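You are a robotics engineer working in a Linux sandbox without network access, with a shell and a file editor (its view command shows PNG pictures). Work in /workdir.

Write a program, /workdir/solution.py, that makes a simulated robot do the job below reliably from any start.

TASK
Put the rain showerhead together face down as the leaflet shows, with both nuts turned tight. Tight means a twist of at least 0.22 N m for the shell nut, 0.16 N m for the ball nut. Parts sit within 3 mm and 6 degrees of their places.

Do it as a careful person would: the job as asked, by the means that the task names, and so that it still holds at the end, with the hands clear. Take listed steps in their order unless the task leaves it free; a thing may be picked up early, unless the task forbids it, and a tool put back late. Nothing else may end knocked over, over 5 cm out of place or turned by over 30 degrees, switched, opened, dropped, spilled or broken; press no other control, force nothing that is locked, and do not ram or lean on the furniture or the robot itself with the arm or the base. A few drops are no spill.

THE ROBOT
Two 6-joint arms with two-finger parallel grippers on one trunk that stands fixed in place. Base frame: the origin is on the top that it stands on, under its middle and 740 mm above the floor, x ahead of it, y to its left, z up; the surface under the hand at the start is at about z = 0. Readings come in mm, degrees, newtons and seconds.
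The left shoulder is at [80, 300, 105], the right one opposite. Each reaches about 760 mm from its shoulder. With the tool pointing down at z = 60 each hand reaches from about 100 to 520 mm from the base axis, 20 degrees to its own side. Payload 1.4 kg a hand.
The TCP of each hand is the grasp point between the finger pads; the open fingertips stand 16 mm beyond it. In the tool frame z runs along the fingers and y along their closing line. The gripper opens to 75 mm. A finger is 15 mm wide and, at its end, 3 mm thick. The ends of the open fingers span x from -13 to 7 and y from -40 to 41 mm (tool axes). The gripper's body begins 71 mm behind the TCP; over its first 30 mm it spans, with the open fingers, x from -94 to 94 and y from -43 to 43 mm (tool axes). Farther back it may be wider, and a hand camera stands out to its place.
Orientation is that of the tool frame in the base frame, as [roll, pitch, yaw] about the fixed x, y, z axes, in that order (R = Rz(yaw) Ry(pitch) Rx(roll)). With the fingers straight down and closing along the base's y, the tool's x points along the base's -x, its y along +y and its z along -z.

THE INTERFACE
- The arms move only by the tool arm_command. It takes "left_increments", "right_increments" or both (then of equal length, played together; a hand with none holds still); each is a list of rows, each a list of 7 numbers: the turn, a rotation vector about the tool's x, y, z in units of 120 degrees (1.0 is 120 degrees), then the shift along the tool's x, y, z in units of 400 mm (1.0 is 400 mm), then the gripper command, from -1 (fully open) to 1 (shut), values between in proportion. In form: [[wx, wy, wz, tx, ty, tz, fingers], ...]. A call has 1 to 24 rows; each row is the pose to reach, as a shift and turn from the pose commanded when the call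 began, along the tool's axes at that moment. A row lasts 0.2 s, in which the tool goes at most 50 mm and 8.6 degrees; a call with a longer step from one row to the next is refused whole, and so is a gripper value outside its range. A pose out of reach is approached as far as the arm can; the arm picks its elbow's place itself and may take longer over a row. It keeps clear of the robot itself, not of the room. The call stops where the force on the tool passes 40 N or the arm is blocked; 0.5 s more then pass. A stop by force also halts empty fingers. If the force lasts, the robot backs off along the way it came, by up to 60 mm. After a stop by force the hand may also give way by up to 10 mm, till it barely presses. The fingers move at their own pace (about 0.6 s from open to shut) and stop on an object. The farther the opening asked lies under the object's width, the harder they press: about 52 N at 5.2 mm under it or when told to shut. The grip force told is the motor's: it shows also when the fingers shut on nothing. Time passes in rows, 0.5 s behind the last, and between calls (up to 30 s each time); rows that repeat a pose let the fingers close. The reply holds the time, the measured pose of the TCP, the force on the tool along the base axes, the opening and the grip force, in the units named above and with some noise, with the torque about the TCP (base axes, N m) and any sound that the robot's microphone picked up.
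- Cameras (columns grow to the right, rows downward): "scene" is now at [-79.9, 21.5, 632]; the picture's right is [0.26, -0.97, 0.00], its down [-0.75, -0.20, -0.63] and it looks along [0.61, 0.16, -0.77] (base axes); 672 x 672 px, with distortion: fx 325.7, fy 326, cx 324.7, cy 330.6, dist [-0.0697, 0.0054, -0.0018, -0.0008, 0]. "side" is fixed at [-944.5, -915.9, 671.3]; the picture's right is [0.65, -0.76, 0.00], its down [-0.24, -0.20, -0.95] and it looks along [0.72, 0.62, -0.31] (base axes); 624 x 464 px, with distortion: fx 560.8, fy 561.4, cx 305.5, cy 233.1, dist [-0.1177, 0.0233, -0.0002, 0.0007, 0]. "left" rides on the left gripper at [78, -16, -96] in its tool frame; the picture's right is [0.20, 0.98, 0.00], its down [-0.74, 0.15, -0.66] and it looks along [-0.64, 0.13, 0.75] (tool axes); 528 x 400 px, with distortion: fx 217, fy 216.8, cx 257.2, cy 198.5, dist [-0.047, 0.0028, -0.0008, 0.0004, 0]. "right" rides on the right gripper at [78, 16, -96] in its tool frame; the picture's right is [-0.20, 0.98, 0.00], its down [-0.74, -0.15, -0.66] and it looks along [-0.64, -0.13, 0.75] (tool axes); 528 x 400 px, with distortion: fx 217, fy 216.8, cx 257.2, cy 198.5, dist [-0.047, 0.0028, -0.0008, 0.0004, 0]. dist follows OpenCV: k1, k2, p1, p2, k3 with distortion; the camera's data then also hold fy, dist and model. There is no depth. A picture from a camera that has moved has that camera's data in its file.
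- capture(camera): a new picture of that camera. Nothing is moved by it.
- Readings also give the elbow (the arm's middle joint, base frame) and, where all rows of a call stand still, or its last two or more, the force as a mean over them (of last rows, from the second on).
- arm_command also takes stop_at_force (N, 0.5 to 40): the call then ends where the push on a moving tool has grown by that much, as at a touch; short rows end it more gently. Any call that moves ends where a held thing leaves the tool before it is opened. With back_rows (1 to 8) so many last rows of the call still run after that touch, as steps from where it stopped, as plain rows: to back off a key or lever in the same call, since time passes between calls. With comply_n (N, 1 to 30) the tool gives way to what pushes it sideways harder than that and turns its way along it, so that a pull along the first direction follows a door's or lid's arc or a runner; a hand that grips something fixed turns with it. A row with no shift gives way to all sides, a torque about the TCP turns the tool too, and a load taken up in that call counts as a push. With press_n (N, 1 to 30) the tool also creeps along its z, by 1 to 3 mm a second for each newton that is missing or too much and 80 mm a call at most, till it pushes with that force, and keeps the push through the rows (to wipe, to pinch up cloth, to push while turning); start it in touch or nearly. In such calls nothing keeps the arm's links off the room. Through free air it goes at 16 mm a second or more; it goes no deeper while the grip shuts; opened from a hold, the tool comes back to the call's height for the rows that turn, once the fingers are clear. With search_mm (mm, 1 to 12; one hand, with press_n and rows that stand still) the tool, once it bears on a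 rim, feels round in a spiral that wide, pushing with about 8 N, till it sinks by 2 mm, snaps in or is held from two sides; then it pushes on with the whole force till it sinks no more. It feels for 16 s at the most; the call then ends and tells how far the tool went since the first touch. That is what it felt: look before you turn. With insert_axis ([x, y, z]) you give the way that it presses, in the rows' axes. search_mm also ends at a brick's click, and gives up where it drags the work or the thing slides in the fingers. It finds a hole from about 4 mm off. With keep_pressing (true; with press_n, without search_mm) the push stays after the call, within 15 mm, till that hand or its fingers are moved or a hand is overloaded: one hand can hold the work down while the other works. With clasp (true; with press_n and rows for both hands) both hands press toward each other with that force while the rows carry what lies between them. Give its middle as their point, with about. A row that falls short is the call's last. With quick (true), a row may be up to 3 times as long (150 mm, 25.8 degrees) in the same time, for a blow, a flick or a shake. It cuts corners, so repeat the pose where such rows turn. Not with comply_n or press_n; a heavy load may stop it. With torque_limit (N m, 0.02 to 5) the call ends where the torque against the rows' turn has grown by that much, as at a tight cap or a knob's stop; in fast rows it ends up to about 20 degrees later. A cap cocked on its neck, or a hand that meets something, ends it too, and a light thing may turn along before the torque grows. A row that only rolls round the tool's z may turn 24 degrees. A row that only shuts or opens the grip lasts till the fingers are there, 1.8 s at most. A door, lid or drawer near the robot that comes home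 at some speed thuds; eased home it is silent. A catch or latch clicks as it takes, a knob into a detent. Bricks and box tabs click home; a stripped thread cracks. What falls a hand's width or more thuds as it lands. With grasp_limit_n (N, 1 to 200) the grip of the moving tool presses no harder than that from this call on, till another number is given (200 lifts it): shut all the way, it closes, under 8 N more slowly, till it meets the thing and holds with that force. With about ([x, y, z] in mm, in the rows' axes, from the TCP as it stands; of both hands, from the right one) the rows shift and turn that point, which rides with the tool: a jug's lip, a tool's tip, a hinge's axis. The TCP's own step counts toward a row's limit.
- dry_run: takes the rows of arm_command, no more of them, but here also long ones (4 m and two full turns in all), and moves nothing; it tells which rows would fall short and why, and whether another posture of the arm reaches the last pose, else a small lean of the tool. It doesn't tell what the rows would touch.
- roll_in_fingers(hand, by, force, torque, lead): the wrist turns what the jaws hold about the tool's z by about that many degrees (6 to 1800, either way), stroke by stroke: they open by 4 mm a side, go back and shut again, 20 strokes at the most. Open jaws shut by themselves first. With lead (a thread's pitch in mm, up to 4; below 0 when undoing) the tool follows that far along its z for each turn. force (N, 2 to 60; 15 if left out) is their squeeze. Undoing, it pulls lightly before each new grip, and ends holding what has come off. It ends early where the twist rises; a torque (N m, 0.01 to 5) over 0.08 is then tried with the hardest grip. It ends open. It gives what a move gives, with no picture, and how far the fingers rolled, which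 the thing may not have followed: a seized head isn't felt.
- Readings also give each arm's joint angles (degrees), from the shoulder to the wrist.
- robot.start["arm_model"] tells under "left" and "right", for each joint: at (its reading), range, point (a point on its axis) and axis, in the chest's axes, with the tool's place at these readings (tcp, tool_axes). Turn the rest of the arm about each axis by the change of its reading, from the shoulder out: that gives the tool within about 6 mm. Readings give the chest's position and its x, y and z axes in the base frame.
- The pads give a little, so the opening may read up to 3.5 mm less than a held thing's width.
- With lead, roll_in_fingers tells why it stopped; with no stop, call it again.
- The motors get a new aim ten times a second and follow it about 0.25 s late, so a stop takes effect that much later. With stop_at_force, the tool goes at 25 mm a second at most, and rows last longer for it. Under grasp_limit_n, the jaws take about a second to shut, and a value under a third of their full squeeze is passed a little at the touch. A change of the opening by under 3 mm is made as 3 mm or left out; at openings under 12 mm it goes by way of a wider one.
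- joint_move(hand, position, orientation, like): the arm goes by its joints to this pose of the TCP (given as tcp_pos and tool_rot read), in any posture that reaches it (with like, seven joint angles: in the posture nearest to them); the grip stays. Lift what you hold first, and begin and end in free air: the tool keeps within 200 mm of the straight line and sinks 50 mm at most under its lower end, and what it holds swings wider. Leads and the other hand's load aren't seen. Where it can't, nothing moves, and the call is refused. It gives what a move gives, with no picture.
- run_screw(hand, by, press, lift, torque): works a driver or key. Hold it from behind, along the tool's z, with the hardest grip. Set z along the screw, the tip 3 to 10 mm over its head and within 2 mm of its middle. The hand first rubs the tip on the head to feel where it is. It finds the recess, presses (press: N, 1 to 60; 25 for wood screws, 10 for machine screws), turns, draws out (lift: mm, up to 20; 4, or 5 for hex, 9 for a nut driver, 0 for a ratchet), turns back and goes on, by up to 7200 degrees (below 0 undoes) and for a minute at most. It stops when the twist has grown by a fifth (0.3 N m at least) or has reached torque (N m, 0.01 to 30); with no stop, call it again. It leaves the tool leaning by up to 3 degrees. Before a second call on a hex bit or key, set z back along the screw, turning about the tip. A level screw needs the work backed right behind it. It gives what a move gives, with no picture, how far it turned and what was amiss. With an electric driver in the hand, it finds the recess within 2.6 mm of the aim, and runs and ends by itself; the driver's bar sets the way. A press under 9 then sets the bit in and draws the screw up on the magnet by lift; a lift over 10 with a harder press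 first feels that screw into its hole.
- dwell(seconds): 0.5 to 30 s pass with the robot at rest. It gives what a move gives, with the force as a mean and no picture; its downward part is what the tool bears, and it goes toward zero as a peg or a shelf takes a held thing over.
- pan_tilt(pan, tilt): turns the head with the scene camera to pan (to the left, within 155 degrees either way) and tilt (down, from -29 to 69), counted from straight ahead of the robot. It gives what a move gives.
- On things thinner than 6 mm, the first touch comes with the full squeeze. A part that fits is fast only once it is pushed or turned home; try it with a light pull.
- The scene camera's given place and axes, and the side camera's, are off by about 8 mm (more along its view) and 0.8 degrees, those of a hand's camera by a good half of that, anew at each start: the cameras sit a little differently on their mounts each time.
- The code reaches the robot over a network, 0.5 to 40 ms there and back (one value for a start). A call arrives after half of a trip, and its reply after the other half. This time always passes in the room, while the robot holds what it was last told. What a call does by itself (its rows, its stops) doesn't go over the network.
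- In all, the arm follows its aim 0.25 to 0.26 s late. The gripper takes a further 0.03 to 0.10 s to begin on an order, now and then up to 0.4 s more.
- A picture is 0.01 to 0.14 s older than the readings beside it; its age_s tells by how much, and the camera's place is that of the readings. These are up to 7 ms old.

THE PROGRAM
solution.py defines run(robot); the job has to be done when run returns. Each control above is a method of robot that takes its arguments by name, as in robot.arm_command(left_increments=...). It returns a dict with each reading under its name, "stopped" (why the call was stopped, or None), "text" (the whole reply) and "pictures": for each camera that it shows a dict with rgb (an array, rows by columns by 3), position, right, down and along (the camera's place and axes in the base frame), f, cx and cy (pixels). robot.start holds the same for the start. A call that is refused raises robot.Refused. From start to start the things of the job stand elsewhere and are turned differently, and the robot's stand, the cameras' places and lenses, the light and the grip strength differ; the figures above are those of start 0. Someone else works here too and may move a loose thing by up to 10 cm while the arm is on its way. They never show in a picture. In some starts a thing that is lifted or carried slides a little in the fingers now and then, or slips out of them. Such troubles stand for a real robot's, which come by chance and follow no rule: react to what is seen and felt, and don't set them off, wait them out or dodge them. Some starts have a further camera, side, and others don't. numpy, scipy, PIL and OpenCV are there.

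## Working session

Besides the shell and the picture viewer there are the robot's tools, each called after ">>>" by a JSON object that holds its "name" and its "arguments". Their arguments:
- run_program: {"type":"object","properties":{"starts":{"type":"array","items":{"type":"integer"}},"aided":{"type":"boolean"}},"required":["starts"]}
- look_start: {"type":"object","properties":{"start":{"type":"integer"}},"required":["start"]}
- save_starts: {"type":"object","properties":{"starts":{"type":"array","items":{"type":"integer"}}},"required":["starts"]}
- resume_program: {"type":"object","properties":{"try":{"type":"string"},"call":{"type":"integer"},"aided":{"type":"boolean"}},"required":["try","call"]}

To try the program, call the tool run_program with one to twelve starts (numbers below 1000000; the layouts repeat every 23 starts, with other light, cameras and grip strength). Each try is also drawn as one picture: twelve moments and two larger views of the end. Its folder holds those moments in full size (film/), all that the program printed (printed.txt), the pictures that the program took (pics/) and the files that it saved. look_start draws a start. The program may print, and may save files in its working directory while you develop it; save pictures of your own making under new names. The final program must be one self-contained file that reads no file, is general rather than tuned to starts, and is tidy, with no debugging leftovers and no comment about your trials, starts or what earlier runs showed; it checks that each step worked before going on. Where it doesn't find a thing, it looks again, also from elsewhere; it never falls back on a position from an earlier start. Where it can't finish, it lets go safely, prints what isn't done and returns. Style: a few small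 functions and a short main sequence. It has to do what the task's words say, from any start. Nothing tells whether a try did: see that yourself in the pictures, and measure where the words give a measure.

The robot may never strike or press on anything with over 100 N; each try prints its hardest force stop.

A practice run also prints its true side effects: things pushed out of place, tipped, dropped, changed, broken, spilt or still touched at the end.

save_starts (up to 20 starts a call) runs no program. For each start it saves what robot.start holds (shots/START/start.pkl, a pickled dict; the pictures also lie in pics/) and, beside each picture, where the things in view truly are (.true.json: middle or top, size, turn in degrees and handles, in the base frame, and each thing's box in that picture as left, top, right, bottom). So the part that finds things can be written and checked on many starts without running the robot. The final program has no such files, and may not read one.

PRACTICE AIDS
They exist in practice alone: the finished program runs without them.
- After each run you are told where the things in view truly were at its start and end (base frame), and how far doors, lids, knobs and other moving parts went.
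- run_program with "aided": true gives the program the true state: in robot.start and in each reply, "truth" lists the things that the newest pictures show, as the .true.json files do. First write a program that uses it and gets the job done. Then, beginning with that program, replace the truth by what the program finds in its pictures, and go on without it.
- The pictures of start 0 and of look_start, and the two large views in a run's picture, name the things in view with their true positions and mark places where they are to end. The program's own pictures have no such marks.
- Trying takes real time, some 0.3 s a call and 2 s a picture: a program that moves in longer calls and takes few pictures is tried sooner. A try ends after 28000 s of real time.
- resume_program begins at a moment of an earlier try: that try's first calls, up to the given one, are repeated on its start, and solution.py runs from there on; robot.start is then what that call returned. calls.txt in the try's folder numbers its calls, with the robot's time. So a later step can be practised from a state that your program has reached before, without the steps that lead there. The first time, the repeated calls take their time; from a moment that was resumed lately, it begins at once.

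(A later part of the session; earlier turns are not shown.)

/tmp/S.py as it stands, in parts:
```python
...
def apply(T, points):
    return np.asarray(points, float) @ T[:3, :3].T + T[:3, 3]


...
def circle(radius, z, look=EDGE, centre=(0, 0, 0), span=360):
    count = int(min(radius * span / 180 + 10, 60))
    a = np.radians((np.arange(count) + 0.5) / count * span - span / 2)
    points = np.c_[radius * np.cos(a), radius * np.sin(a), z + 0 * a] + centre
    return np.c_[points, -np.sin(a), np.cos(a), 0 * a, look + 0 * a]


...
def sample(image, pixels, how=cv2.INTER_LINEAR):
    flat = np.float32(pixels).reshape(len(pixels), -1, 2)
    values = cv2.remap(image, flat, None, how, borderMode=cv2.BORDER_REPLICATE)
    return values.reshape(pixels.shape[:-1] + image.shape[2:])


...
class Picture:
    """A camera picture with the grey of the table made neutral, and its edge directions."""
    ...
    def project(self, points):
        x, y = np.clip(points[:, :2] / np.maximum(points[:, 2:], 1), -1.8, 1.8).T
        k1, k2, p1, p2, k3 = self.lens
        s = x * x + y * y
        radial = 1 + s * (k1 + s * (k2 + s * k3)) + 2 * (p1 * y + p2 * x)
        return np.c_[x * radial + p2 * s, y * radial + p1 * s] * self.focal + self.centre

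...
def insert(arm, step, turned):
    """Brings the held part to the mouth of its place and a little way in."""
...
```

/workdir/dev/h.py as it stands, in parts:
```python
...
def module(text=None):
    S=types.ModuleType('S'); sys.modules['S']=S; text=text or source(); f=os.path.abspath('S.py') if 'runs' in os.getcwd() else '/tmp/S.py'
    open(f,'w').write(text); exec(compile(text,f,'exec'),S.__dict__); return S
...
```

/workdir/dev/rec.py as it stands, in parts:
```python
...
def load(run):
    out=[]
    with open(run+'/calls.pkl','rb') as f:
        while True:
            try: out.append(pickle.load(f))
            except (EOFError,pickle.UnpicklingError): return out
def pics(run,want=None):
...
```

View /workdir/m1.png

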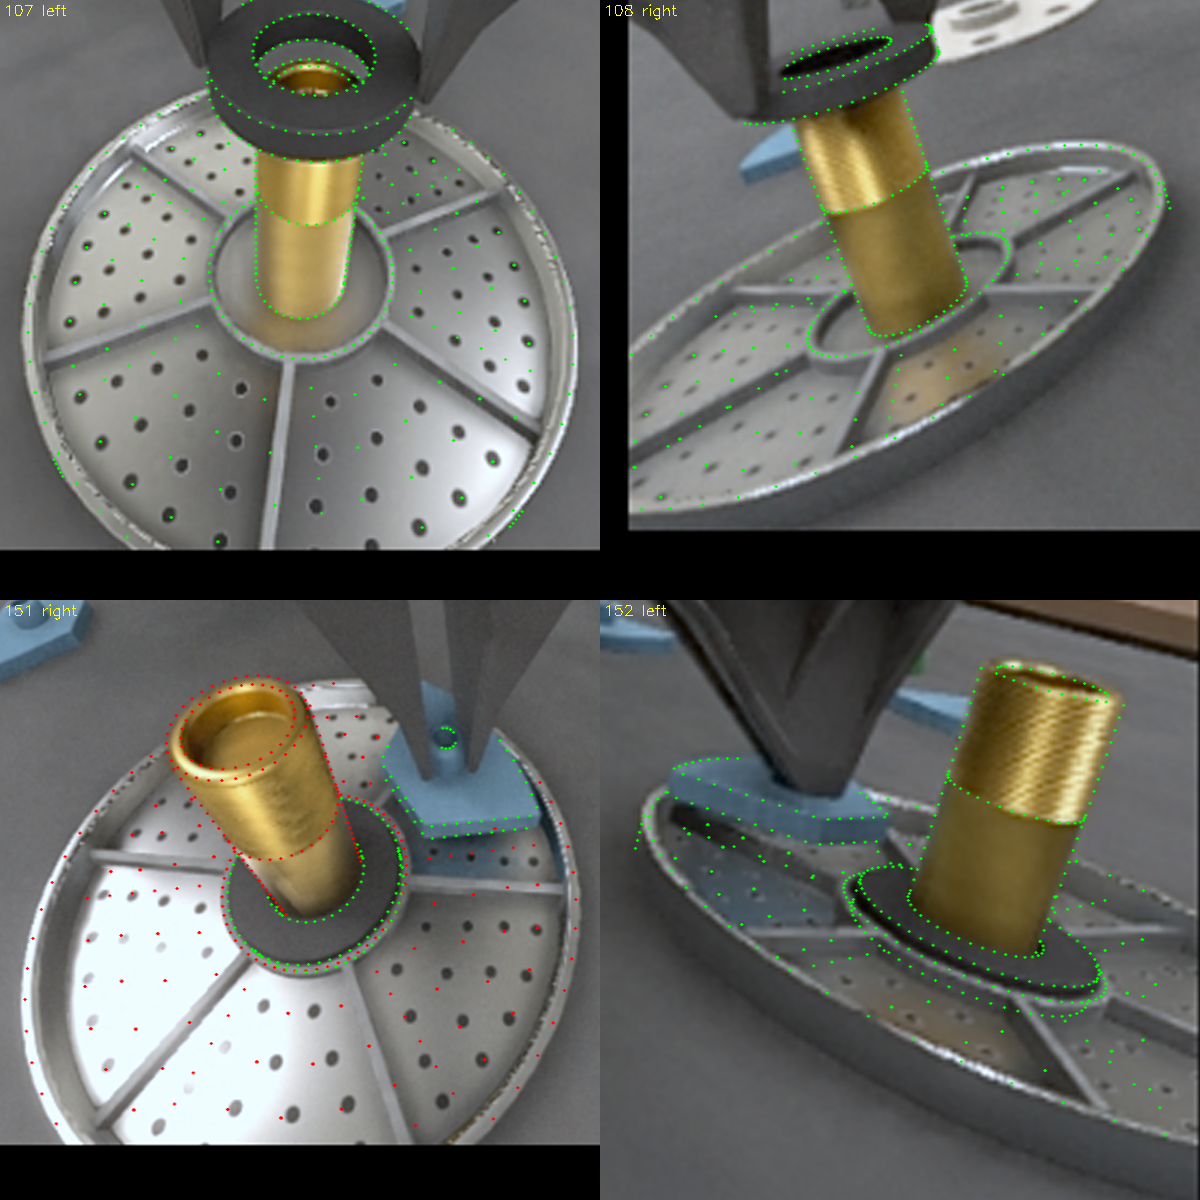

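```bash
cd /workdir && awk '$1>=122 && $1<=170' runs/040_start3/trace.txt | cut -c1-230; echo; awk '$1>=78 && $1<=123' runs/040_start4/trace.txt | grep -v END | cut -c1-230
```

```text
 126  174   poise R [225.1  -1.6  95.6] [ 0.2 -0.1 20.1] 4 0.25 = None [9] [1.7 0.1 0.1]
 127  175   dip R [225.1  -1.6  95.6] [ 0.2 -0.1 20.1] 9 = -4.47 [1] [-4.5  0.1 -0.1] [-4.2 -4.9  0.8] jet ring: est [228.2   1.2  75.7] tilt 0.8 true [226   0  79] y128 t8
 127  175  >slide_home R jet_ring 80
 129  178   look R faplat:0.46/1 #jering:0.23/6
 130  178   look L #faplat:0.37/2 #jering:0.27/6
 133  183   press R [224.4  -2.2  22.5] [ 0.2 -0.2 20.1] 7 = 3.97 [2] [ 4.7 -0.1 -1. ] jet ring: est [229.    1.6  11.5] tilt 0.3 true [227   1  31] y129 t7
 135  184   look R #faplat:0.41/3 #jering:0.27/7
 136  184   look L #faplat:0.36/1 #jering:0.28/16
 139  189   press R [224.4  -2.2  22.5] [ 0.2 -0.2 20.1] 11 = 3.64 [2] [ 4.8 -0.2 -0.8] jet ring: est [228.9   1.7  11.6] tilt 0.1 true [227   0  31] y129 t6
 141  190   look R faplat:0.44/2 #jering:0.36/25
 142  190   look L #faplat:0.36/3 #jering:0.31/5
 145  194   press R [223.4  -2.2  22.6] [ 0.2 -0.2 20.1] 15 = 2.72 [2] [ 4.   0.4 -1.5] jet ring: est [228.7   1.6  11. ] tilt 0.1 true [227   1  31] y128 t5
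 146  196  >inspect R jet_ring
 148  197   look R faplat:0.64/1 jering:0.55/12
 149  197   look L #faplat:0.39/4 #jering:0.45/33
 149  197  misfit jet_ring jet_ring = (2.42,3.08,2.50) [0] TRUE r 0.0 z [3.0, 12.0] y130 t0 plate [227.0, 1.0] y-141
 149  197  misfit jet_ring jet_ring = (2.42,3.08,2.50) [0] TRUE r 0.0 z [3.0, 12.0] y130 t0 plate [227.0, 1.0] y-141
 149  197 !fit Trouble('the jet ring does not sit right')
 149  197 >recover .
 152  202  >search .
 153  205   travel L [249.3 316.6 140. ] = None [1] [0.4 0.1 1. ]
 154  208   travel R [ 249.3 -316.6  140. ] = None [1] [ 0.4  0.9 -0.7]
 154  208 >fit . jet_ring
 154  208  choose_grasp jet_ring (15,25,0,35) . = (9.78,61.11,15,R) [0]
 154  208  >pick jet_ring (9.78,61.11,15,R)
 155  212   travel R [223.2  -3.7  56.2] = None [1] [-0.2 -0.4 -0.6]
 156  212   look R faplat:0.68/3
 156  212   look R jering:0.55/2
 157  214   poise R [223.9  -5.2  26.6] [ 1.2  0.  16. ] 6 5 = None [1] [ 5.7 -0.1  0.7]
 158  214   look R jering:0.53/1
 160  216   poise R [224.3  -5.7  26.3] [ 1.2  0.  16. ] 6 0.80 = None [2] [ 6.5 -0.3 -0. ]
 161  217   dip R [224.3  -5.7  25.8] [ 1.2  0.  16. ] = 0.02 [1] [ 0.1 -0.7  0.1] [-3.2 -3.7  0.5] 
 162  220   shut R 6 = None [1] 46.70 6.30
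 163  222   TEXT stopped in row 4 (right hand): the held thing left the tool; the commanded pose is now the measured one
 164  223  !pick Trouble('the right arm stopped: stopped in row 4 (right hand): the held thing left the tool; the commanded pose is now the measured one')
 164  223 >recover .
 167  228  >search .
 168  230   travel R [ 249.3 -316.6  140. ] = None [1] [-4.1 -1.1  1.1]
 170  232   look S stseal:0.80/0 baseat:0.83/0 fllimi:0.86/0 shnut:0.91/0 nopad:0.75/0 nopad:0.77/0 nopad:0.76/0 nopad:0.89/0 nopad:0.75/0 nopad:0.74/0

  78  110   look R stseal:0.94/0
  79  112   poise R [ 323.6 -187.2   18.1] [ 1.  15.8 17.1] 6 5 = None [1] [ 6.2 -0.5  0.1]
  80  114   dip R [ 323.6 -187.2   18.1] [ 1.  15.8 17.1] 2 = 0.25 [1] [ 0.3 -0.   0.3] [-3.4 -1.6  3.1] stem seal: est [ 320.6 -172.5    4.1] tilt 0.1 true [ 322 -170    4] y-24 t0
  83  117   look R stseal:0.92/1
  83  117 >move face_plate .
  83  117  choose_grasp face_plate (15,25,0,35,42) . = (16.54,-37.61,25,L) [0]
  83  117  >pick face_plate (16.54,-37.61,25,L)
  84  120   travel R [ 249.3 -316.6  140. ] = None [1] [1.  1.3 2. ]
  85  123   travel L [375.5  56.3 117.1] = None [1] [-0.7 -0.7  1.3]
  86  123   look L faplat:0.52/0
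  87  125   poise L [374.9  57.6  72.9] [ 2.1  0.  16. ] 6 5 = None [1] [ 5.7 -1.3 -1. ]
  88  125   look L faplat:0.43/0
  90  127   poise L [375.6  57.4  73.2] [ 2.1  0.  16. ] 6 0.80 = None [2] [ 6.2 -0.1  0.3]
  91  129   dip L [375.6  57.4  72.7] [ 2.1  0.  16. ] = 1.09 [1] [ 1.2 -0.4  0.2] [-2.2  2.9  0.3] 
  92  130   shut L 45 = None [1] 25.60 39.30
  94  132   look L faplat:0.42/0
  94  132  pick = L [11]
  94  132  >set_down L [230.   0.   0.]
  95  135   travel L [226.6   4.5  95.6] = None [1] [-4.6  5.5 -7.6]
  96  135   look L #faplat:0.39/0
  96  135   look L #faplat:0.39/0
  96  135   look L #faplat:0.39/0
  96  135  !set_down Trouble('the face plate is not in the hand')
  96  135 >recover .
  97  138  >set_down L [376.1 117.5   0. ]
  98  141   travel L [371.4 120.6  95.6] = None [1] [-2.2  0.5 -6.8]
  99  141   look L #faplat:0.42/0
  99  141   look L #faplat:0.42/0
  99  141   look L #faplat:0.42/0
  99  141  !set_down Trouble('the face plate is not in the hand')
  99  141 >recover .
  99  141  >set_down L [376.1 117.5   0. ]
 100  143   travel L [371.4 120.6  95.6] = None [1] [ 1.8 -1.4 -1.1]
 101  143   look L #faplat:0.40/0
 101  143   look L #faplat:0.40/0
 101  143   look L #faplat:0.40/0
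 101  143  !set_down Trouble('the face plate is not in the hand')
 101  143 >recover .
 101  143  >set_down L [376.1 117.5   0. ]
 102  144   travel L [371.4 120.6  95.6] = None [1] [-1.5  0.5 -4.8]
 103  144   look L faplat:0.42/0
 104  146   poise L [371.4 120.6  70.4] [24.4 -0.7 66.2] 6 5 = None [1] [ 7.3 -2.8  0.2]
 105  147   dip L [371.4 120.6  70.4] [24.4 -0.7 66.2] 2 = 4.62 [1] [ 5.2 -1.8  0.1] [-5.2  2.9  1.6] face plate: est [375.6 117.7  42.6] tilt 0.5 true [372 121  42] y-89 t3
 108  151   look L #faplat:0.34/26
 108  151   look L #faplat:0.34/24
 108  151  !set_down Trouble('the face plate is not where it was')
 108  151 >recover .
 110  154  >search .
 111  156   travel L [249.3 316.6 140. ] = None [1] [ 0.6 -0.6  3.2]
 113  158   look S fllimi:0.81/0 stseal:0.82/0 shnut:0.90/0 baseat:0.78/1 nopad:0.80/0 nopad:0.70/1 nopad:0.77/0 nopad:0.72/0 nopad:0.80/0 nopad:0.78/1
 115  160   look S fllimi:0.83/0 stseal:0.83/0 shnut:0.91/0 nopad:0.72/0 nopad:0.79/0 nopad:0.77/0 nopad:0.81/0
 115  160   FOUND face plate: est [377.3 118.5  38. ] tilt 0.1 true [372 120  42] y-89 t3
 115  160 >move face_plate .
 115  160  choose_grasp face_plate (15,25,0,35,42) . = (9.59,-29.76,15,L) [0]
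 115  160  >pick face_plate (9.59,-29.76,15,L)
 116  163   travel L [374.5 119.7 119.2] = None [1] [ 8.  -2.6  7.3]
 117  163   look L faplat:0.54/16
 119  166   poise L [372.8 118.   74.1] [ 1.2  0.  16. ] 6 5 = None [2] [7.3 1.  0.2]
 120  166   look L #faplat:0.63/42
 120  166   look L #faplat:0.64/40
 120  166  !pick Trouble('the face plate is not where it was')
 121  169 travel L [249.3 316.6 140. ] = None [1] [1.  0.6 1.9]
 123  169 TIME real 137.18 cpu 11.40
```

```bash
cd /workdir && awk '$1<=50' runs/040_start2/trace.txt | cut -c1-200; echo;  awk '$1>=185' runs/040_start2/trace.txt | grep -v END| cut -c1-230
```

```text
   0    0 >survey .
   5    6  travel L [249.3 316.6 140. ] = None [1] [-1.   6.1 -1.6]
  10   12  travel R [ 249.3 -316.6  140. ] = None [1] [ 0.5 -2.8 -0.9]
  12   14  FOUND face plate: est [ 428.7 -181.9   38. ] tilt 0.0 true [ 421 -174   38] y-58 t0
  12   14  FOUND nozzle pad: est [ 221.7 -271.5    9.7] tilt 0.0 true [ 218 -267   10] y-56 t0
  12   14  FOUND spreader disc: est [194.7  76.9   7.1] tilt 0.0 true [186  81   7] y-148 t0
  12   14  FOUND stem seal: est [ 588.4 -337.8    3.8] tilt 0.0 true [ 580 -326    4] y-156 t0
  12   14  FOUND back shell: est [419.9 130.5  17.1] tilt 0.0 true [408 136  17] y178 t0
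  12   14  FOUND shell nut: est [523.3   2.6   5.2] tilt 0.0 true [511  11   5] y8 t0
  12   14  FOUND flow limiter: est [ 217.1 -410.5    5.6] tilt 0.0 true [ 215 -405    6] y3 t0
  12   14  FOUND ball joint: est [ 190.8 -148.    19.3] tilt 0.0 true [ 185 -144   20] y115 t0
  12   14  FOUND ball nut: est [405.2 320.3  15.9] tilt 0.0
  12   14  FOUND inlet strainer: est [451.1  -8.    7.6] tilt 0.0 true [439  -1   8] y158 t0
  14   17  look S instra:0.72/1 shnut:0.93/0 nopad:0.72/1
  16   20  look S instra:0.69/0 fllimi:0.93/1 shnut:0.92/0 stseal:0.91/0 nopad:0.75/0
  17   22  travel L [282.2 240.5 150. ] = None [1] [ 0.1 -0.6 -2.2]
  18   22  look L shnut:0.87/1 spdisc:0.91/8 banut:0.90/5 bashel:0.91/1
  18   22  FOUND nozzle pad: est [ 396.2 -343.7    9.8] tilt 0.0 true [ 394 -339   10] y-171 t0
  19   26  travel L [236.2 152.2 150. ] = None [1] [-0.1  0.6 -0.3]
  20   26  look L spdisc:0.97/3 bashel:0.91/1 faplat:0.75/1
  21   30  travel L [295.6 190.1 150. ] = None [1] [ 0.8  0.6 -0.6]
  22   30  look L instra:0.66/1 spdisc:0.91/2/c0.8 bashel:0.86/1 bajoin:0.74/3
  23   33  travel L [329.  323.5 150. ] = None [1] [ 1.  -1.2 -0.8]
  24   33  look L banut:0.86/3 bashel:0.78/1
  25   35  travel L [249.3 316.6 140. ] = None [1] [-0.6  1.4 -0.7]
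  26   38  travel R [ 282.2 -240.5  150. ] = None [1] [-1.7 -0.1 -0.4]
  27   38  look R stseal:0.95/1 shnut:0.90/1 nopad:1.00/1 nopad:0.91/1 bajoin:0.88/2 faplat:0.87/0 spdisc:0.89/0 bashel:0.91/7
  27   38  FOUND nozzle pad: est [ 445.9 -431.8    9.8] tilt 0.0 true [ 448 -426   10] y-6 t0
  27   38  FOUND ball seat: est [ 549.8 -457.8    4.6] tilt 0.0 true [ 550 -451    5] y145 t0
  28   41  travel R [ 236.2 -152.2  150. ] = None [1] [ 0.6 -0.1  0.2]
  29   41  look R fllimi:0.97/1 nopad:0.79/0 nopad:0.85/2 nopad:0.95/1 bajoin:0.84/1 spdisc:0.96/1 faplat:0.81/0 bashel:0.94/2
  29   41  FOUND jet ring: est [ 281.1 -503.3    4.2] tilt 0.0 true [ 282 -498    4] y-83 t0
  29   41  FOUND nozzle pad: est [ 477.5 -552.7    9.8] tilt 0.0 true [ 479 -548   10] y-82 t0
  30   45  travel R [ 295.6 -190.1  150. ] = None [1] [ 0.8  1.3 -1.1]
  31   45  look R instra:0.71/0 bajoin:0.92/0 faplat:0.92/0 spdisc:0.90/1 bashel:0.92/0
  32   48  travel R [ 329.  -323.5  150. ] = None [1] [-0.1 -0.4 -1.4]
  33   48  look R fllimi:0.94/0 baseat:0.94/1 nopad:0.87/0 nopad:0.92/0 nopad:0.98/1 faplat:0.90/0 jering:0.90/0
  33   48  FOUND nozzle pad: est [ 346.9 -646.     9.8] tilt 0.0 true [ 348 -641   10] y177 t0
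  33   48  FOUND nozzle pad: est [ 641.9 -591.3    9.8] tilt 0.0 true [ 643 -585   10] y163 t0
  34   50  travel R [ 249.3 -316.6  140. ] = None [1] [-0.9 -0.9 -1.6]
  34   50  >search .
  34   50 CHECKPOINT 34 jet ring
  34   50 >move spreader_disc .
  34   50  choose_grasp spreader_disc (15,25,0,35,42) . = (31.48,-60.04,15,L) [0]
  34   50  >pick spreader_disc (31.48,-60.04,15,L)
  35   54   travel L [185.5  81.   56.4] = None [1] [-2.5 -0.6  1.9]
  36   54   look L bashel:0.82/2
  36   54   look L spdisc:0.94/1/c0.5
  37   56   poise L [185.6  82.1  22.4] [ 1.2  0.  16. ] 6 5 = None [1] [ 6.6 -0.8 -0.7]
  38   56   look L #spdisc:0.94/1/c0.4
  38   56   look L #spdisc:0.94/0/c0.4
  38   56  !pick Trouble('the spreader disc is not where it was')
  38   56 >recover .
  41   60  >search .
  42   63   travel L [249.3 316.6 140. ] = None [1] [-0.8  1.5  1.4]
  44   64   look S fllimi:0.95/0 instra:0.64/0 shnut:0.91/0 stseal:0.90/0 nopad:0.81/0 nopad:0.83/0
  44   64   FOUND spreader disc: est [187.5  78.7   7.1] tilt 0.0 true [186  81   7] y-148 t0
  44   64 >move spreader_disc .
  44   64  choose_grasp spreader_disc (15,25,0,35,42) . = (31.61,-60.05,15,L) [0]
  44   64  >pick spreader_disc (31.61,-60.05,15,L)
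  45   69   travel L [185.7  80.7  56.4] = None [1] [ 0.2 -0.9 -0.5]
  46   69   look L bashel:0.78/1
  46   69   look L spdisc:0.94/1/c0.6
  47   70   poise L [185.5  81.8  22.7] [ 1.2  0.  16. ] 6 5 = None [1] [ 5.9 -1.1 -0.3]
  48   70   look L #spdisc:0.94/0/c0.5
  48   70   look L #spdisc:0.94/0/c0.5
  48   70  !pick Trouble('the spreader disc is not where it was')
  48   70 >recover .

 185  234   look R faplat:0.79/0
 185  234  pick = R [9]
 185  234  >set_down R [230.   0.   0.]
 186  239   travel R [228.9  -1.6  98.1] = None [1] [ -2.9  -4.4 -10.3]
 187  239   look R faplat:0.73/0
 189  241   poise R [228.9  -1.7  73. ] [17.  -0.1 71.1] 6 5 = None [2] [ 5.9  4.8 -0.1]
 190  243   dip R [228.9  -1.7  73. ] [17.  -0.1 71.1] 2 = 4.80 [1] [ 4.4  5.8 -0.1] [-3.  -5.3  1.4] face plate: est [233.2   5.1  42.8] tilt 1.6 true [232   8  42] y-20 t3
 193  247   look R faplat:0.80/21
 193  247 >fit . jet_ring
 193  247  choose_grasp jet_ring (15,25,0,35) . = (8.16,-42.07,15,R) [0]
 193  247  >pick jet_ring (8.16,-42.07,15,R)
 194  251   travel R [ 280.3 -499.3   52.2] = None [1] [ 3.8 -3.4  0.5]
 195  251   look R nopad:0.98/2 nopad:0.89/1
 195  251   look R jering:0.89/0
 196  253   poise R [ 280.9 -498.8   20.3] [ 1.2  0.  16. ] 6 5 = None [1] [ 6.6  4.8 -1.2]
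 197  253   look R jering:0.89/0
 201  258   poise R [ 280.1 -499.2   20.4] [ 1.2  0.  16. ] 6 0.80 = None [4] [6.6 0.2 0.1]
 202  259   dip R [ 280.1 -499.2   19.9] [ 1.2  0.  16. ] = 0.29 [1] [ 0.3 -0.4  0.2] [-4.1  2.6 -1. ] 
 203  262   shut R 6 = None [1] 43.80 7.50
 205  263   look R jering:0.91/8
 205  263  pick = R [12]
 207  270  travel R [232.9   2.3 112.5] = None [2] [-1.   1.2  2.2]
 208  272  travel L [300.  250.  130.4] = None [1] [-1.1  1.1 -1.9]
 209  272  look R jering:0.83/5
 209  272  look R faplat:0.87/11
 209  272  >insert R jet_ring 60
 211  275   poise R [232.6   1.7  98.4] [ 0.4 -0.3 22.4] 4 3 = None [2] [4.9 0.2 0.5]
 212  275   look R faplat:0.85/12 jering:0.82/2
 213  275   look L faplat:0.67/12 jering:0.80/14
 214  276   poise R [233.2   2.5  97.5] [ 1.3 -0.2 20.9] 4 0.25 = None [1] [ 5.8 -0.1  0.2]
 215  278   dip R [233.2   2.5  97.5] [ 1.3 -0.2 20.9] 9 = -6.80 [1] [-6.9  0.8 -0. ] [-0.3 -1.4 -0.2] jet ring: est [235.5   5.5  74.2] tilt 1.5 true [235   8  78] y18 t16
 215  278  >slide_home R jet_ring 60
 216  281   TEXT stopped in row 9 (right hand): the held thing left the tool; the commanded pose is now the measured one
 217  282  !slide_home Trouble('the right arm stopped: stopped in row 9 (right hand): the held thing left the tool; the commanded pose is now the measured one')
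 218  285 travel L [249.3 316.6 140. ] = None [1] [1.3 2.7 3.9]
 219  289 travel R [ 249.3 -316.6  140. ] = None [1] [ 0.2 -0.6 -0.3]
 221  289 TIME real 221.56 cpu 27.87
```

```bash
cd /workdir && python dev/see.py 040_start2 38:all 193:all 213:all 221:all size=500 n=4 dots=0 && cp m1.png m2.png && python dev/see.py 040_start4 96:all 108:all 115:all 120:all size=500 n=4 dots=0 && python -c "
import cv2,numpy as np
cv2.imwrite('m1.png',np.vstack([cv2.imread('m2.png'),cv2.imread('m1.png')]))"; grep -h "set_down\|>move" runs/040_start2/trace.txt runs/040_start4/trace.txt
```

```text
  34   50 >move spreader_disc .
  44   64 >move spreader_disc .
  54   78 >move spreader_disc .
  64   92 >move spreader_disc .
 176  223 >move face_plate .
 185  234  >set_down R [230.   0.   0.]
  34   49 >move nozzle_pad .
  42   59  >set_down L [321.5 215.    0. ]
  49   69 >move spreader_disc .
  58   81  >set_down L [268.6 352.    0. ]
  65   93 >move stem_seal .
  76  107  >set_down R [ 320.7 -172.9    0. ]
  83  117 >move face_plate .
  94  132  >set_down L [230.   0.   0.]
  96  135  !set_down Trouble('the face plate is not in the hand')
  97  138  >set_down L [376.1 117.5   0. ]
  99  141  !set_down Trouble('the face plate is not in the hand')
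  99  141  >set_down L [376.1 117.5   0. ]
 101  143  !set_down Trouble('the face plate is not in the hand')
 101  143  >set_down L [376.1 117.5   0. ]
 108  151  !set_down Trouble('the face plate is not where it was')
 115  160 >move face_plate .
```

View /workdir/m1.png

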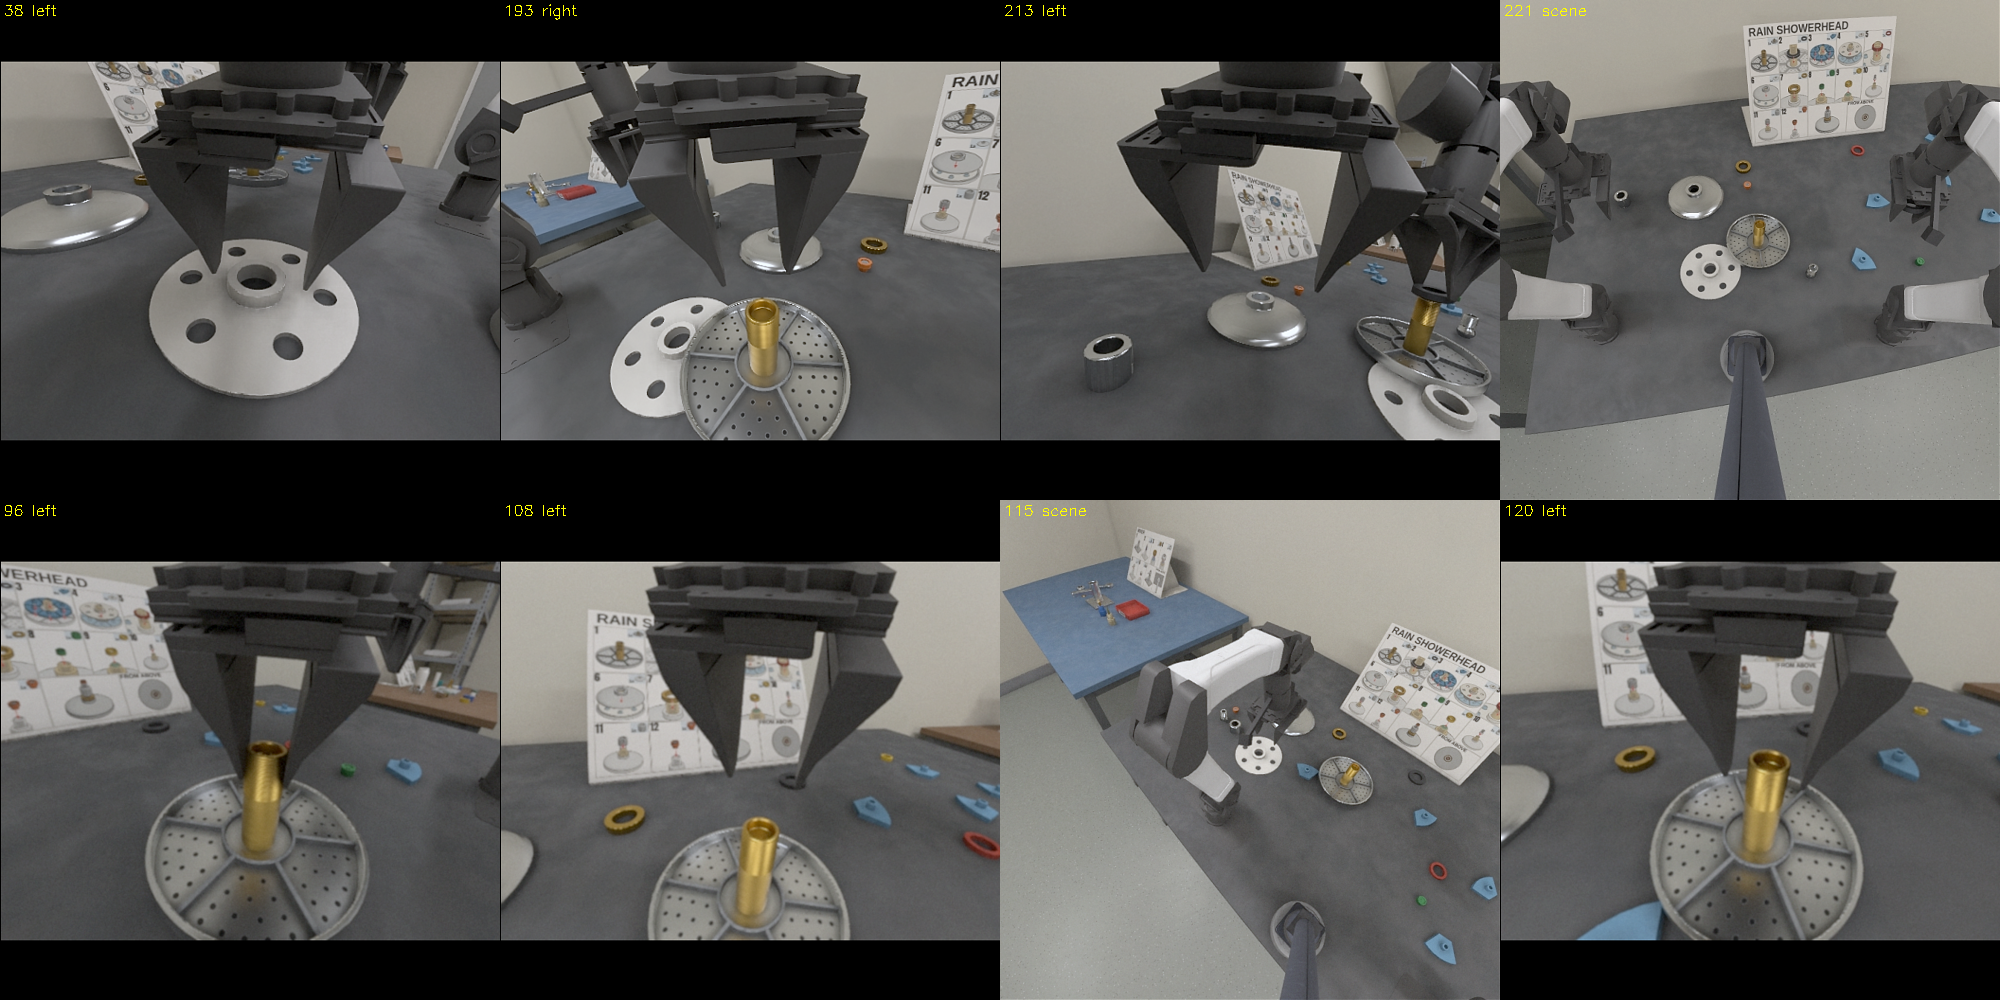

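```bash
cd /workdir && T(){ awk -v a=$2 -v b=$3 '$1>=a && $1<=b' runs/$1/trace.txt | grep -v "END\|poise" | cut -c1-210; echo; }; T 040_start0 380 394; T 040_start0 428 434; T 040_start0 572 575; T 040_start5 87 100; grep -h misfit runs/040_start[05]/trace.txt | uniq | cut -c1-150
```

```text
 381  505   look L faplat:0.62/2 jering:0.71/1 nopad:0.77/0 nopad:0.73/1 nopad:0.74/0 nopad:0.82/2 nopad:0.94/1
 382  505   look R faplat:0.57/2 jering:0.78/1 nopad:0.80/2 nopad:0.78/0 nopad:0.86/0 nopad:0.81/0 nopad:0.75/4 nopad:0.75/1
 388  512   dip L [250.7  39.8  36.6] [ 1.5 -0.  27.9] 8 = -6.70 [1] [-7.1 -0.3 -0.1] [-3.8  5.4  0.2] nozzle pad: est [253.4  45.6  12.3] tilt 1.3 true [255  38  13] y61 t0
 388  512  >slide_home L nozzle_pad 120
 390  515   press L [250.7  39.8  30.6] [ 1.5 -0.  27.9] 7 = -0.98 [2] [-0.6 -2.1 -0.5] nozzle pad: est [253.1  45.2  12.5] tilt 1.3 true [255  38  13] y61 t0
 391  516  >inspect L nozzle_pad
 393  518   look L faplat:0.67/6 jering:0.69/5 nopad:0.76/2 nopad:0.86/2 nopad:0.75/1 nopad:0.74/2 nopad:0.81/12
 394  518   look R faplat:0.57/2 jering:0.76/1 nopad:0.79/1 nopad:0.84/0 nopad:0.85/0 nopad:0.76/0 nopad:0.71/1 nopad:0.58/5
 394  518  misfit nozzle_pad nozzle_pad = (2.81,-0.07,6.98) [0] TRUE r 49.6 z [3.0, 23.0] y61 t0 plate [232.0, -6.0] y-59
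 394  518  misfit nozzle_pad nozzle_pad = (2.81,-0.07,6.98) [0] TRUE r 49.6 z [3.0, 23.0] y61 t0 plate [232.0, -6.0] y-59
 394  518 !fit Trouble('the nozzle pad does not sit right')
 394  518 >recover .

 428  567   look L spdisc:0.91/0/c0.5
 431  571   dip L [201.9 431.4  21.8] [ 1.2  0.  16. ] = -0.02 [1] [-0.  -0.1  0.7] [-3.1 -1.1 -0.9] 
 432  573   shut L 30 = None [1] 38.80 30.40
 434  574   look L #spdisc:0.88/0/c0.4
 434  574   look L #spdisc:0.88/0/c0.4
 434  574   look L #spdisc:0.87/0/c0.4
 434  574  !pick Trouble('the spreader disc is not in the hand')
 434  574 >recover .

 573  756  travel L [229.7   5.7 131.4] = None [2] [ 2.1 -0.5 -1.5]
 574  758  travel R [ 300.  -250.   122.2] = None [1] [-1.2 -1.6 -0.4]
 575  758  look L bashel:0.79/1
 575  758  look L
 575  758 !fit Trouble('the face plate is not where it was')
 575  758 >recover .

  87  124   look L faplat:0.82/0
  87  124 >fit . jet_ring
  87  124  choose_grasp jet_ring (15,25,0,35) . = (9.17,1.97,15,R) [0]
  87  124  >pick jet_ring (9.17,1.97,15,R)
  88  127   travel L [249.3 316.6 140. ] = None [1] [1.4 1.2 3.8]
  89  130   travel R [ 375.5 -289.1   55.9] = None [1] [ 0.1 -1.  -0.1]
  90  130   look R nopad:0.94/1 nopad:0.95/0 nopad:0.84/0
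  90  130   look R #jering:0.11/3
  90  130   look R #jering:0.12/2
  90  130  !pick Trouble('the jet ring is not where it was')
  90  130 >recover .
  93  133  >search .
  94  135   travel R [ 249.3 -316.6  140. ] = None [1] [-0.6 -0.2  1. ]
  96  137   look S baseat:0.80/0 fllimi:0.76/0 shnut:0.86/0 stseal:0.80/0 nopad:0.79/0 nopad:0.75/0 nopad:0.69/0 nopad:0.67/0 nopad:0.72/0 nopad:0.73/0
  98  138   look S baseat:0.79/0 fllimi:0.78/0 shnut:0.85/0 stseal:0.82/0 nopad:0.85/0 nopad:0.80/0 nopad:0.71/0 nopad:0.72/0 nopad:0.69/0
 100  141   look S baseat:0.83/0 shnut:0.84/0 fllimi:0.74/0 stseal:0.80/0 nopad:0.75/0 nopad:0.77/0 nopad:0.75/0 nopad:0.75/0 nopad:0.72/0

 154  208  misfit jet_ring jet_ring = (0.23,0.48,0.15) [0] TRUE r 0.0 z [3.0, 12.0] y174 t0 plate [232.0, -6.0] y-59
 241  306  misfit nozzle_pad nozzle_pad = (1.28,0.06,0.73) [0] TRUE r 50.6 z [3.0, 23.0] y-119 t0 plate [232.0, -6.0] y-59
 276  353  misfit nozzle_pad nozzle_pad = (1.87,1.48,1.22) [0] TRUE r 50.6 z [3.0, 23.0] y-59 t0 plate [232.0, -6.0] y-59
 303  391  misfit nozzle_pad nozzle_pad = (1.20,0.30,2.23) [0] TRUE r 49.0 z [3.0, 23.0] y1 t0 plate [232.0, -6.0] y-59
 331  430  misfit nozzle_pad nozzle_pad = (1.58,0.39,0.14) [0] TRUE r 50.0 z [3.0, 23.0] y-179 t0 plate [232.0, -6.0] y-59
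 365  478  misfit nozzle_pad nozzle_pad = (1.95,0.11,2.45) [0] TRUE r 49.9 z [3.0, 23.0] y121 t0 plate [232.0, -6.0] y-59
 394  518  misfit nozzle_pad nozzle_pad = (2.81,-0.07,6.98) [0] TRUE r 49.6 z [3.0, 23.0] y61 t0 plate [232.0, -6.0] y-59
 423  557  misfit nozzle_pad nozzle_pad = (0.47,0.07,1.43) [0] TRUE r 50.1 z [3.0, 23.0] y62 t0 plate [231.0, -7.0] y-58
 474  625  misfit spreader_disc spreader_disc = (0.61,-0.37,0.06) [0] TRUE r 1.0 z [12.0, 26.0] y62 t0 plate [231.0, -7.0] y-58
 500  658  misfit stem_seal stem_seal = (0.79,48.70,0.22) [0] TRUE r 1.4 z [74.0, 83.0] y9 t0 plate [231.0, -7.0] y-58
 547  712  misfit stem_seal stem_seal = (0.37,48.90,0.32) [0] TRUE r 0.0 z [74.0, 83.0] y5 t1 plate [231.0, -6.0] y-58
 558  724  misfit stem_seal stem_seal = (0.51,-0.82,0.24) [0] TRUE r 1.4 z [26.0, 34.0] y5 t0 plate [231.0, -6.0] y-58
 614  808  misfit back_shell back_shell = (0.94,0.36,0.44) [0] TRUE r 1.0 z [14.0, 49.0] y-116 t0 plate [231.0, -6.0] y-58
 173  226  misfit jet_ring jet_ring = (0.27,0.61,0.94) [0] TRUE r 1.0 z [3.0, 12.0] y-166 t0 plate [230.0, -2.0] y160
 196  258  misfit nozzle_pad nozzle_pad = (0.28,-1.49,0.74) [0] TRUE r 48.7 z [3.0, 23.0] y100 t0 plate [230.0, -2.0] y160
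 222  292  misfit nozzle_pad nozzle_pad = (0.96,0.45,1.51) [0] TRUE r 49.6 z [3.0, 23.0] y-80 t0 plate [230.0, -2.0] y160
 248  330  misfit nozzle_pad nozzle_pad = (1.18,0.11,0.74) [0] TRUE r 49.4 z [3.0, 23.0] y160 t0 plate [230.0, -2.0] y160
 276  367  misfit nozzle_pad nozzle_pad = (0.96,0.44,1.16) [0] TRUE r 48.9 z [3.0, 23.0] y39 t0 plate [230.0, -2.0] y160
 316  422  misfit nozzle_pad nozzle_pad = (0.19,0.15,1.78) [0] TRUE r 48.3 z [3.0, 23.0] y-141 t0 plate [230.0, -2.0] y160
 342  460  misfit nozzle_pad nozzle_pad = (0.64,0.18,1.39) [0] TRUE r 47.8 z [3.0, 23.0] y-19 t0 plate [231.0, -2.0] y160
 375  504  misfit spreader_disc spreader_disc = (0.55,-0.24,0.26) [0] TRUE r 0.0 z [12.0, 26.0] y-81 t0 plate [230.0, -2.0] y160
 405  546  misfit stem_seal stem_seal = (0.67,48.73,3.04) [0] TRUE r 0.0 z [73.0, 84.0] y-176 t3 plate [230.0, -2.0] y160
 418  561  misfit stem_seal stem_seal = (0.50,-0.62,1.28) [0] TRUE r 0.0 z [26.0, 34.0] y-177 t0 plate [230.0, -2.0] y160
 453  608  misfit back_shell back_shell = (1.03,0.73,0.89) [0] TRUE r 1.0 z [14.0, 49.0] y160 t0 plate [230.0, -2.0] y160
```

```bash
cd /workdir
cat > /tmp/w.py <<'E'
import sys; sys.path.insert(0,'/workdir/dev')
from h import *
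from rec import load,pics
S=module()
for run in sorted(glob.glob('/workdir/runs/040_*')+glob.glob('/workdir/runs/039_*')):
    F={}
    for e in load(run):
        if e['name']=='seen':
            for f in e['data']:
                if f[0] in('spreader disc','jet ring') and f[4]>.7: F.setdefault(e['n'],{})[f[0]]=f
    R={}
    for p in pics(run,lambda n,t,c:n in F):
        if p['n'] in F:
            pic=S.Picture(p['pic']); some=cv2.resize(pic.rgb,(48,48),interpolation=cv2.INTER_AREA).max(2); lv=np.percentile(some,25)
            for f in F[p['n']].values():
                pts=S.circle(33,4)[:,:3] if f[0][0]=='s' else S.circle(19,8.3)[:,:3]
                v=S.sample(pic.soft,pic.project(S.apply(f[2],pts))[None])[0].max(1)
                R.setdefault((f[0][:3],p['cam'][0]),[]).append((np.median(v),np.median(v)/lv,lv))
    print(run[-12:],*[f"{k[0]}{k[1]} v{min(x[0] for x in v):.0f}-{max(x[0] for x in v):.0f} r{min(x[1] for x in v):.1f}-{max(x[1] for x in v):.1f} |" for k,v in sorted(R.items())])
E
python /tmp/w.py
```

```text
/039_start14 jetr v46-52 r1.1-1.1 | sprl v177-199 r3.2-4.3 |
/039_start18 sprl v169-209 r3.3-3.7 |
/039_start19 jetl v39-45 r0.7-0.8 | jetr v42-46 r0.9-1.0 | sprl v174-194 r2.9-3.9 |
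s/039_start2 jetr v43-52 r0.8-1.1 | sprl v29-160 r0.7-3.6 | sprr v164-195 r3.2-3.5 |
s/039_start4 jetl v36-41 r0.7-0.8 | jetr v36-41 r0.7-0.8 | sprl v39-175 r0.9-3.8 | sprr v161-162 r3.0-3.2 |
s/039_start9 jetl v55-55 r0.8-0.8 | jetr v55-69 r0.9-0.9 | sprl v48-239 r0.8-3.6 |
s/040_start0 jetl v15-34 r0.5-0.8 | jetr v25-46 r0.6-1.1 | sprl v90-190 r2.8-4.8 | sprr v67-161 r1.6-3.4 |
s/040_start1 jetl v29-56 r0.5-0.8 | jetr v44-56 r0.8-0.8 | sprl v212-224 r3.3-3.4 |
s/040_start2 jetl v34-34 r0.8-0.8 | jetr v23-52 r0.5-1.1 | sprl v103-160 r2.9-3.4 | sprr v174-194 r3.2-3.5 |
s/040_start3 jetr v21-41 r0.5-0.8 | sprl v138-193 r3.2-3.9 |
s/040_start4 jetl v37-37 r0.7-0.7 | jetr v37-37 r0.7-0.7 | sprl v120-187 r2.7-3.7 | sprr v160-160 r3.0-3.0 |
s/040_start5 jetl v28-44 r0.6-1.1 | jetr v21-75 r0.5-1.7 | sprl v43-182 r0.9-3.7 | sprr v65-170 r1.7-3.5 |
```

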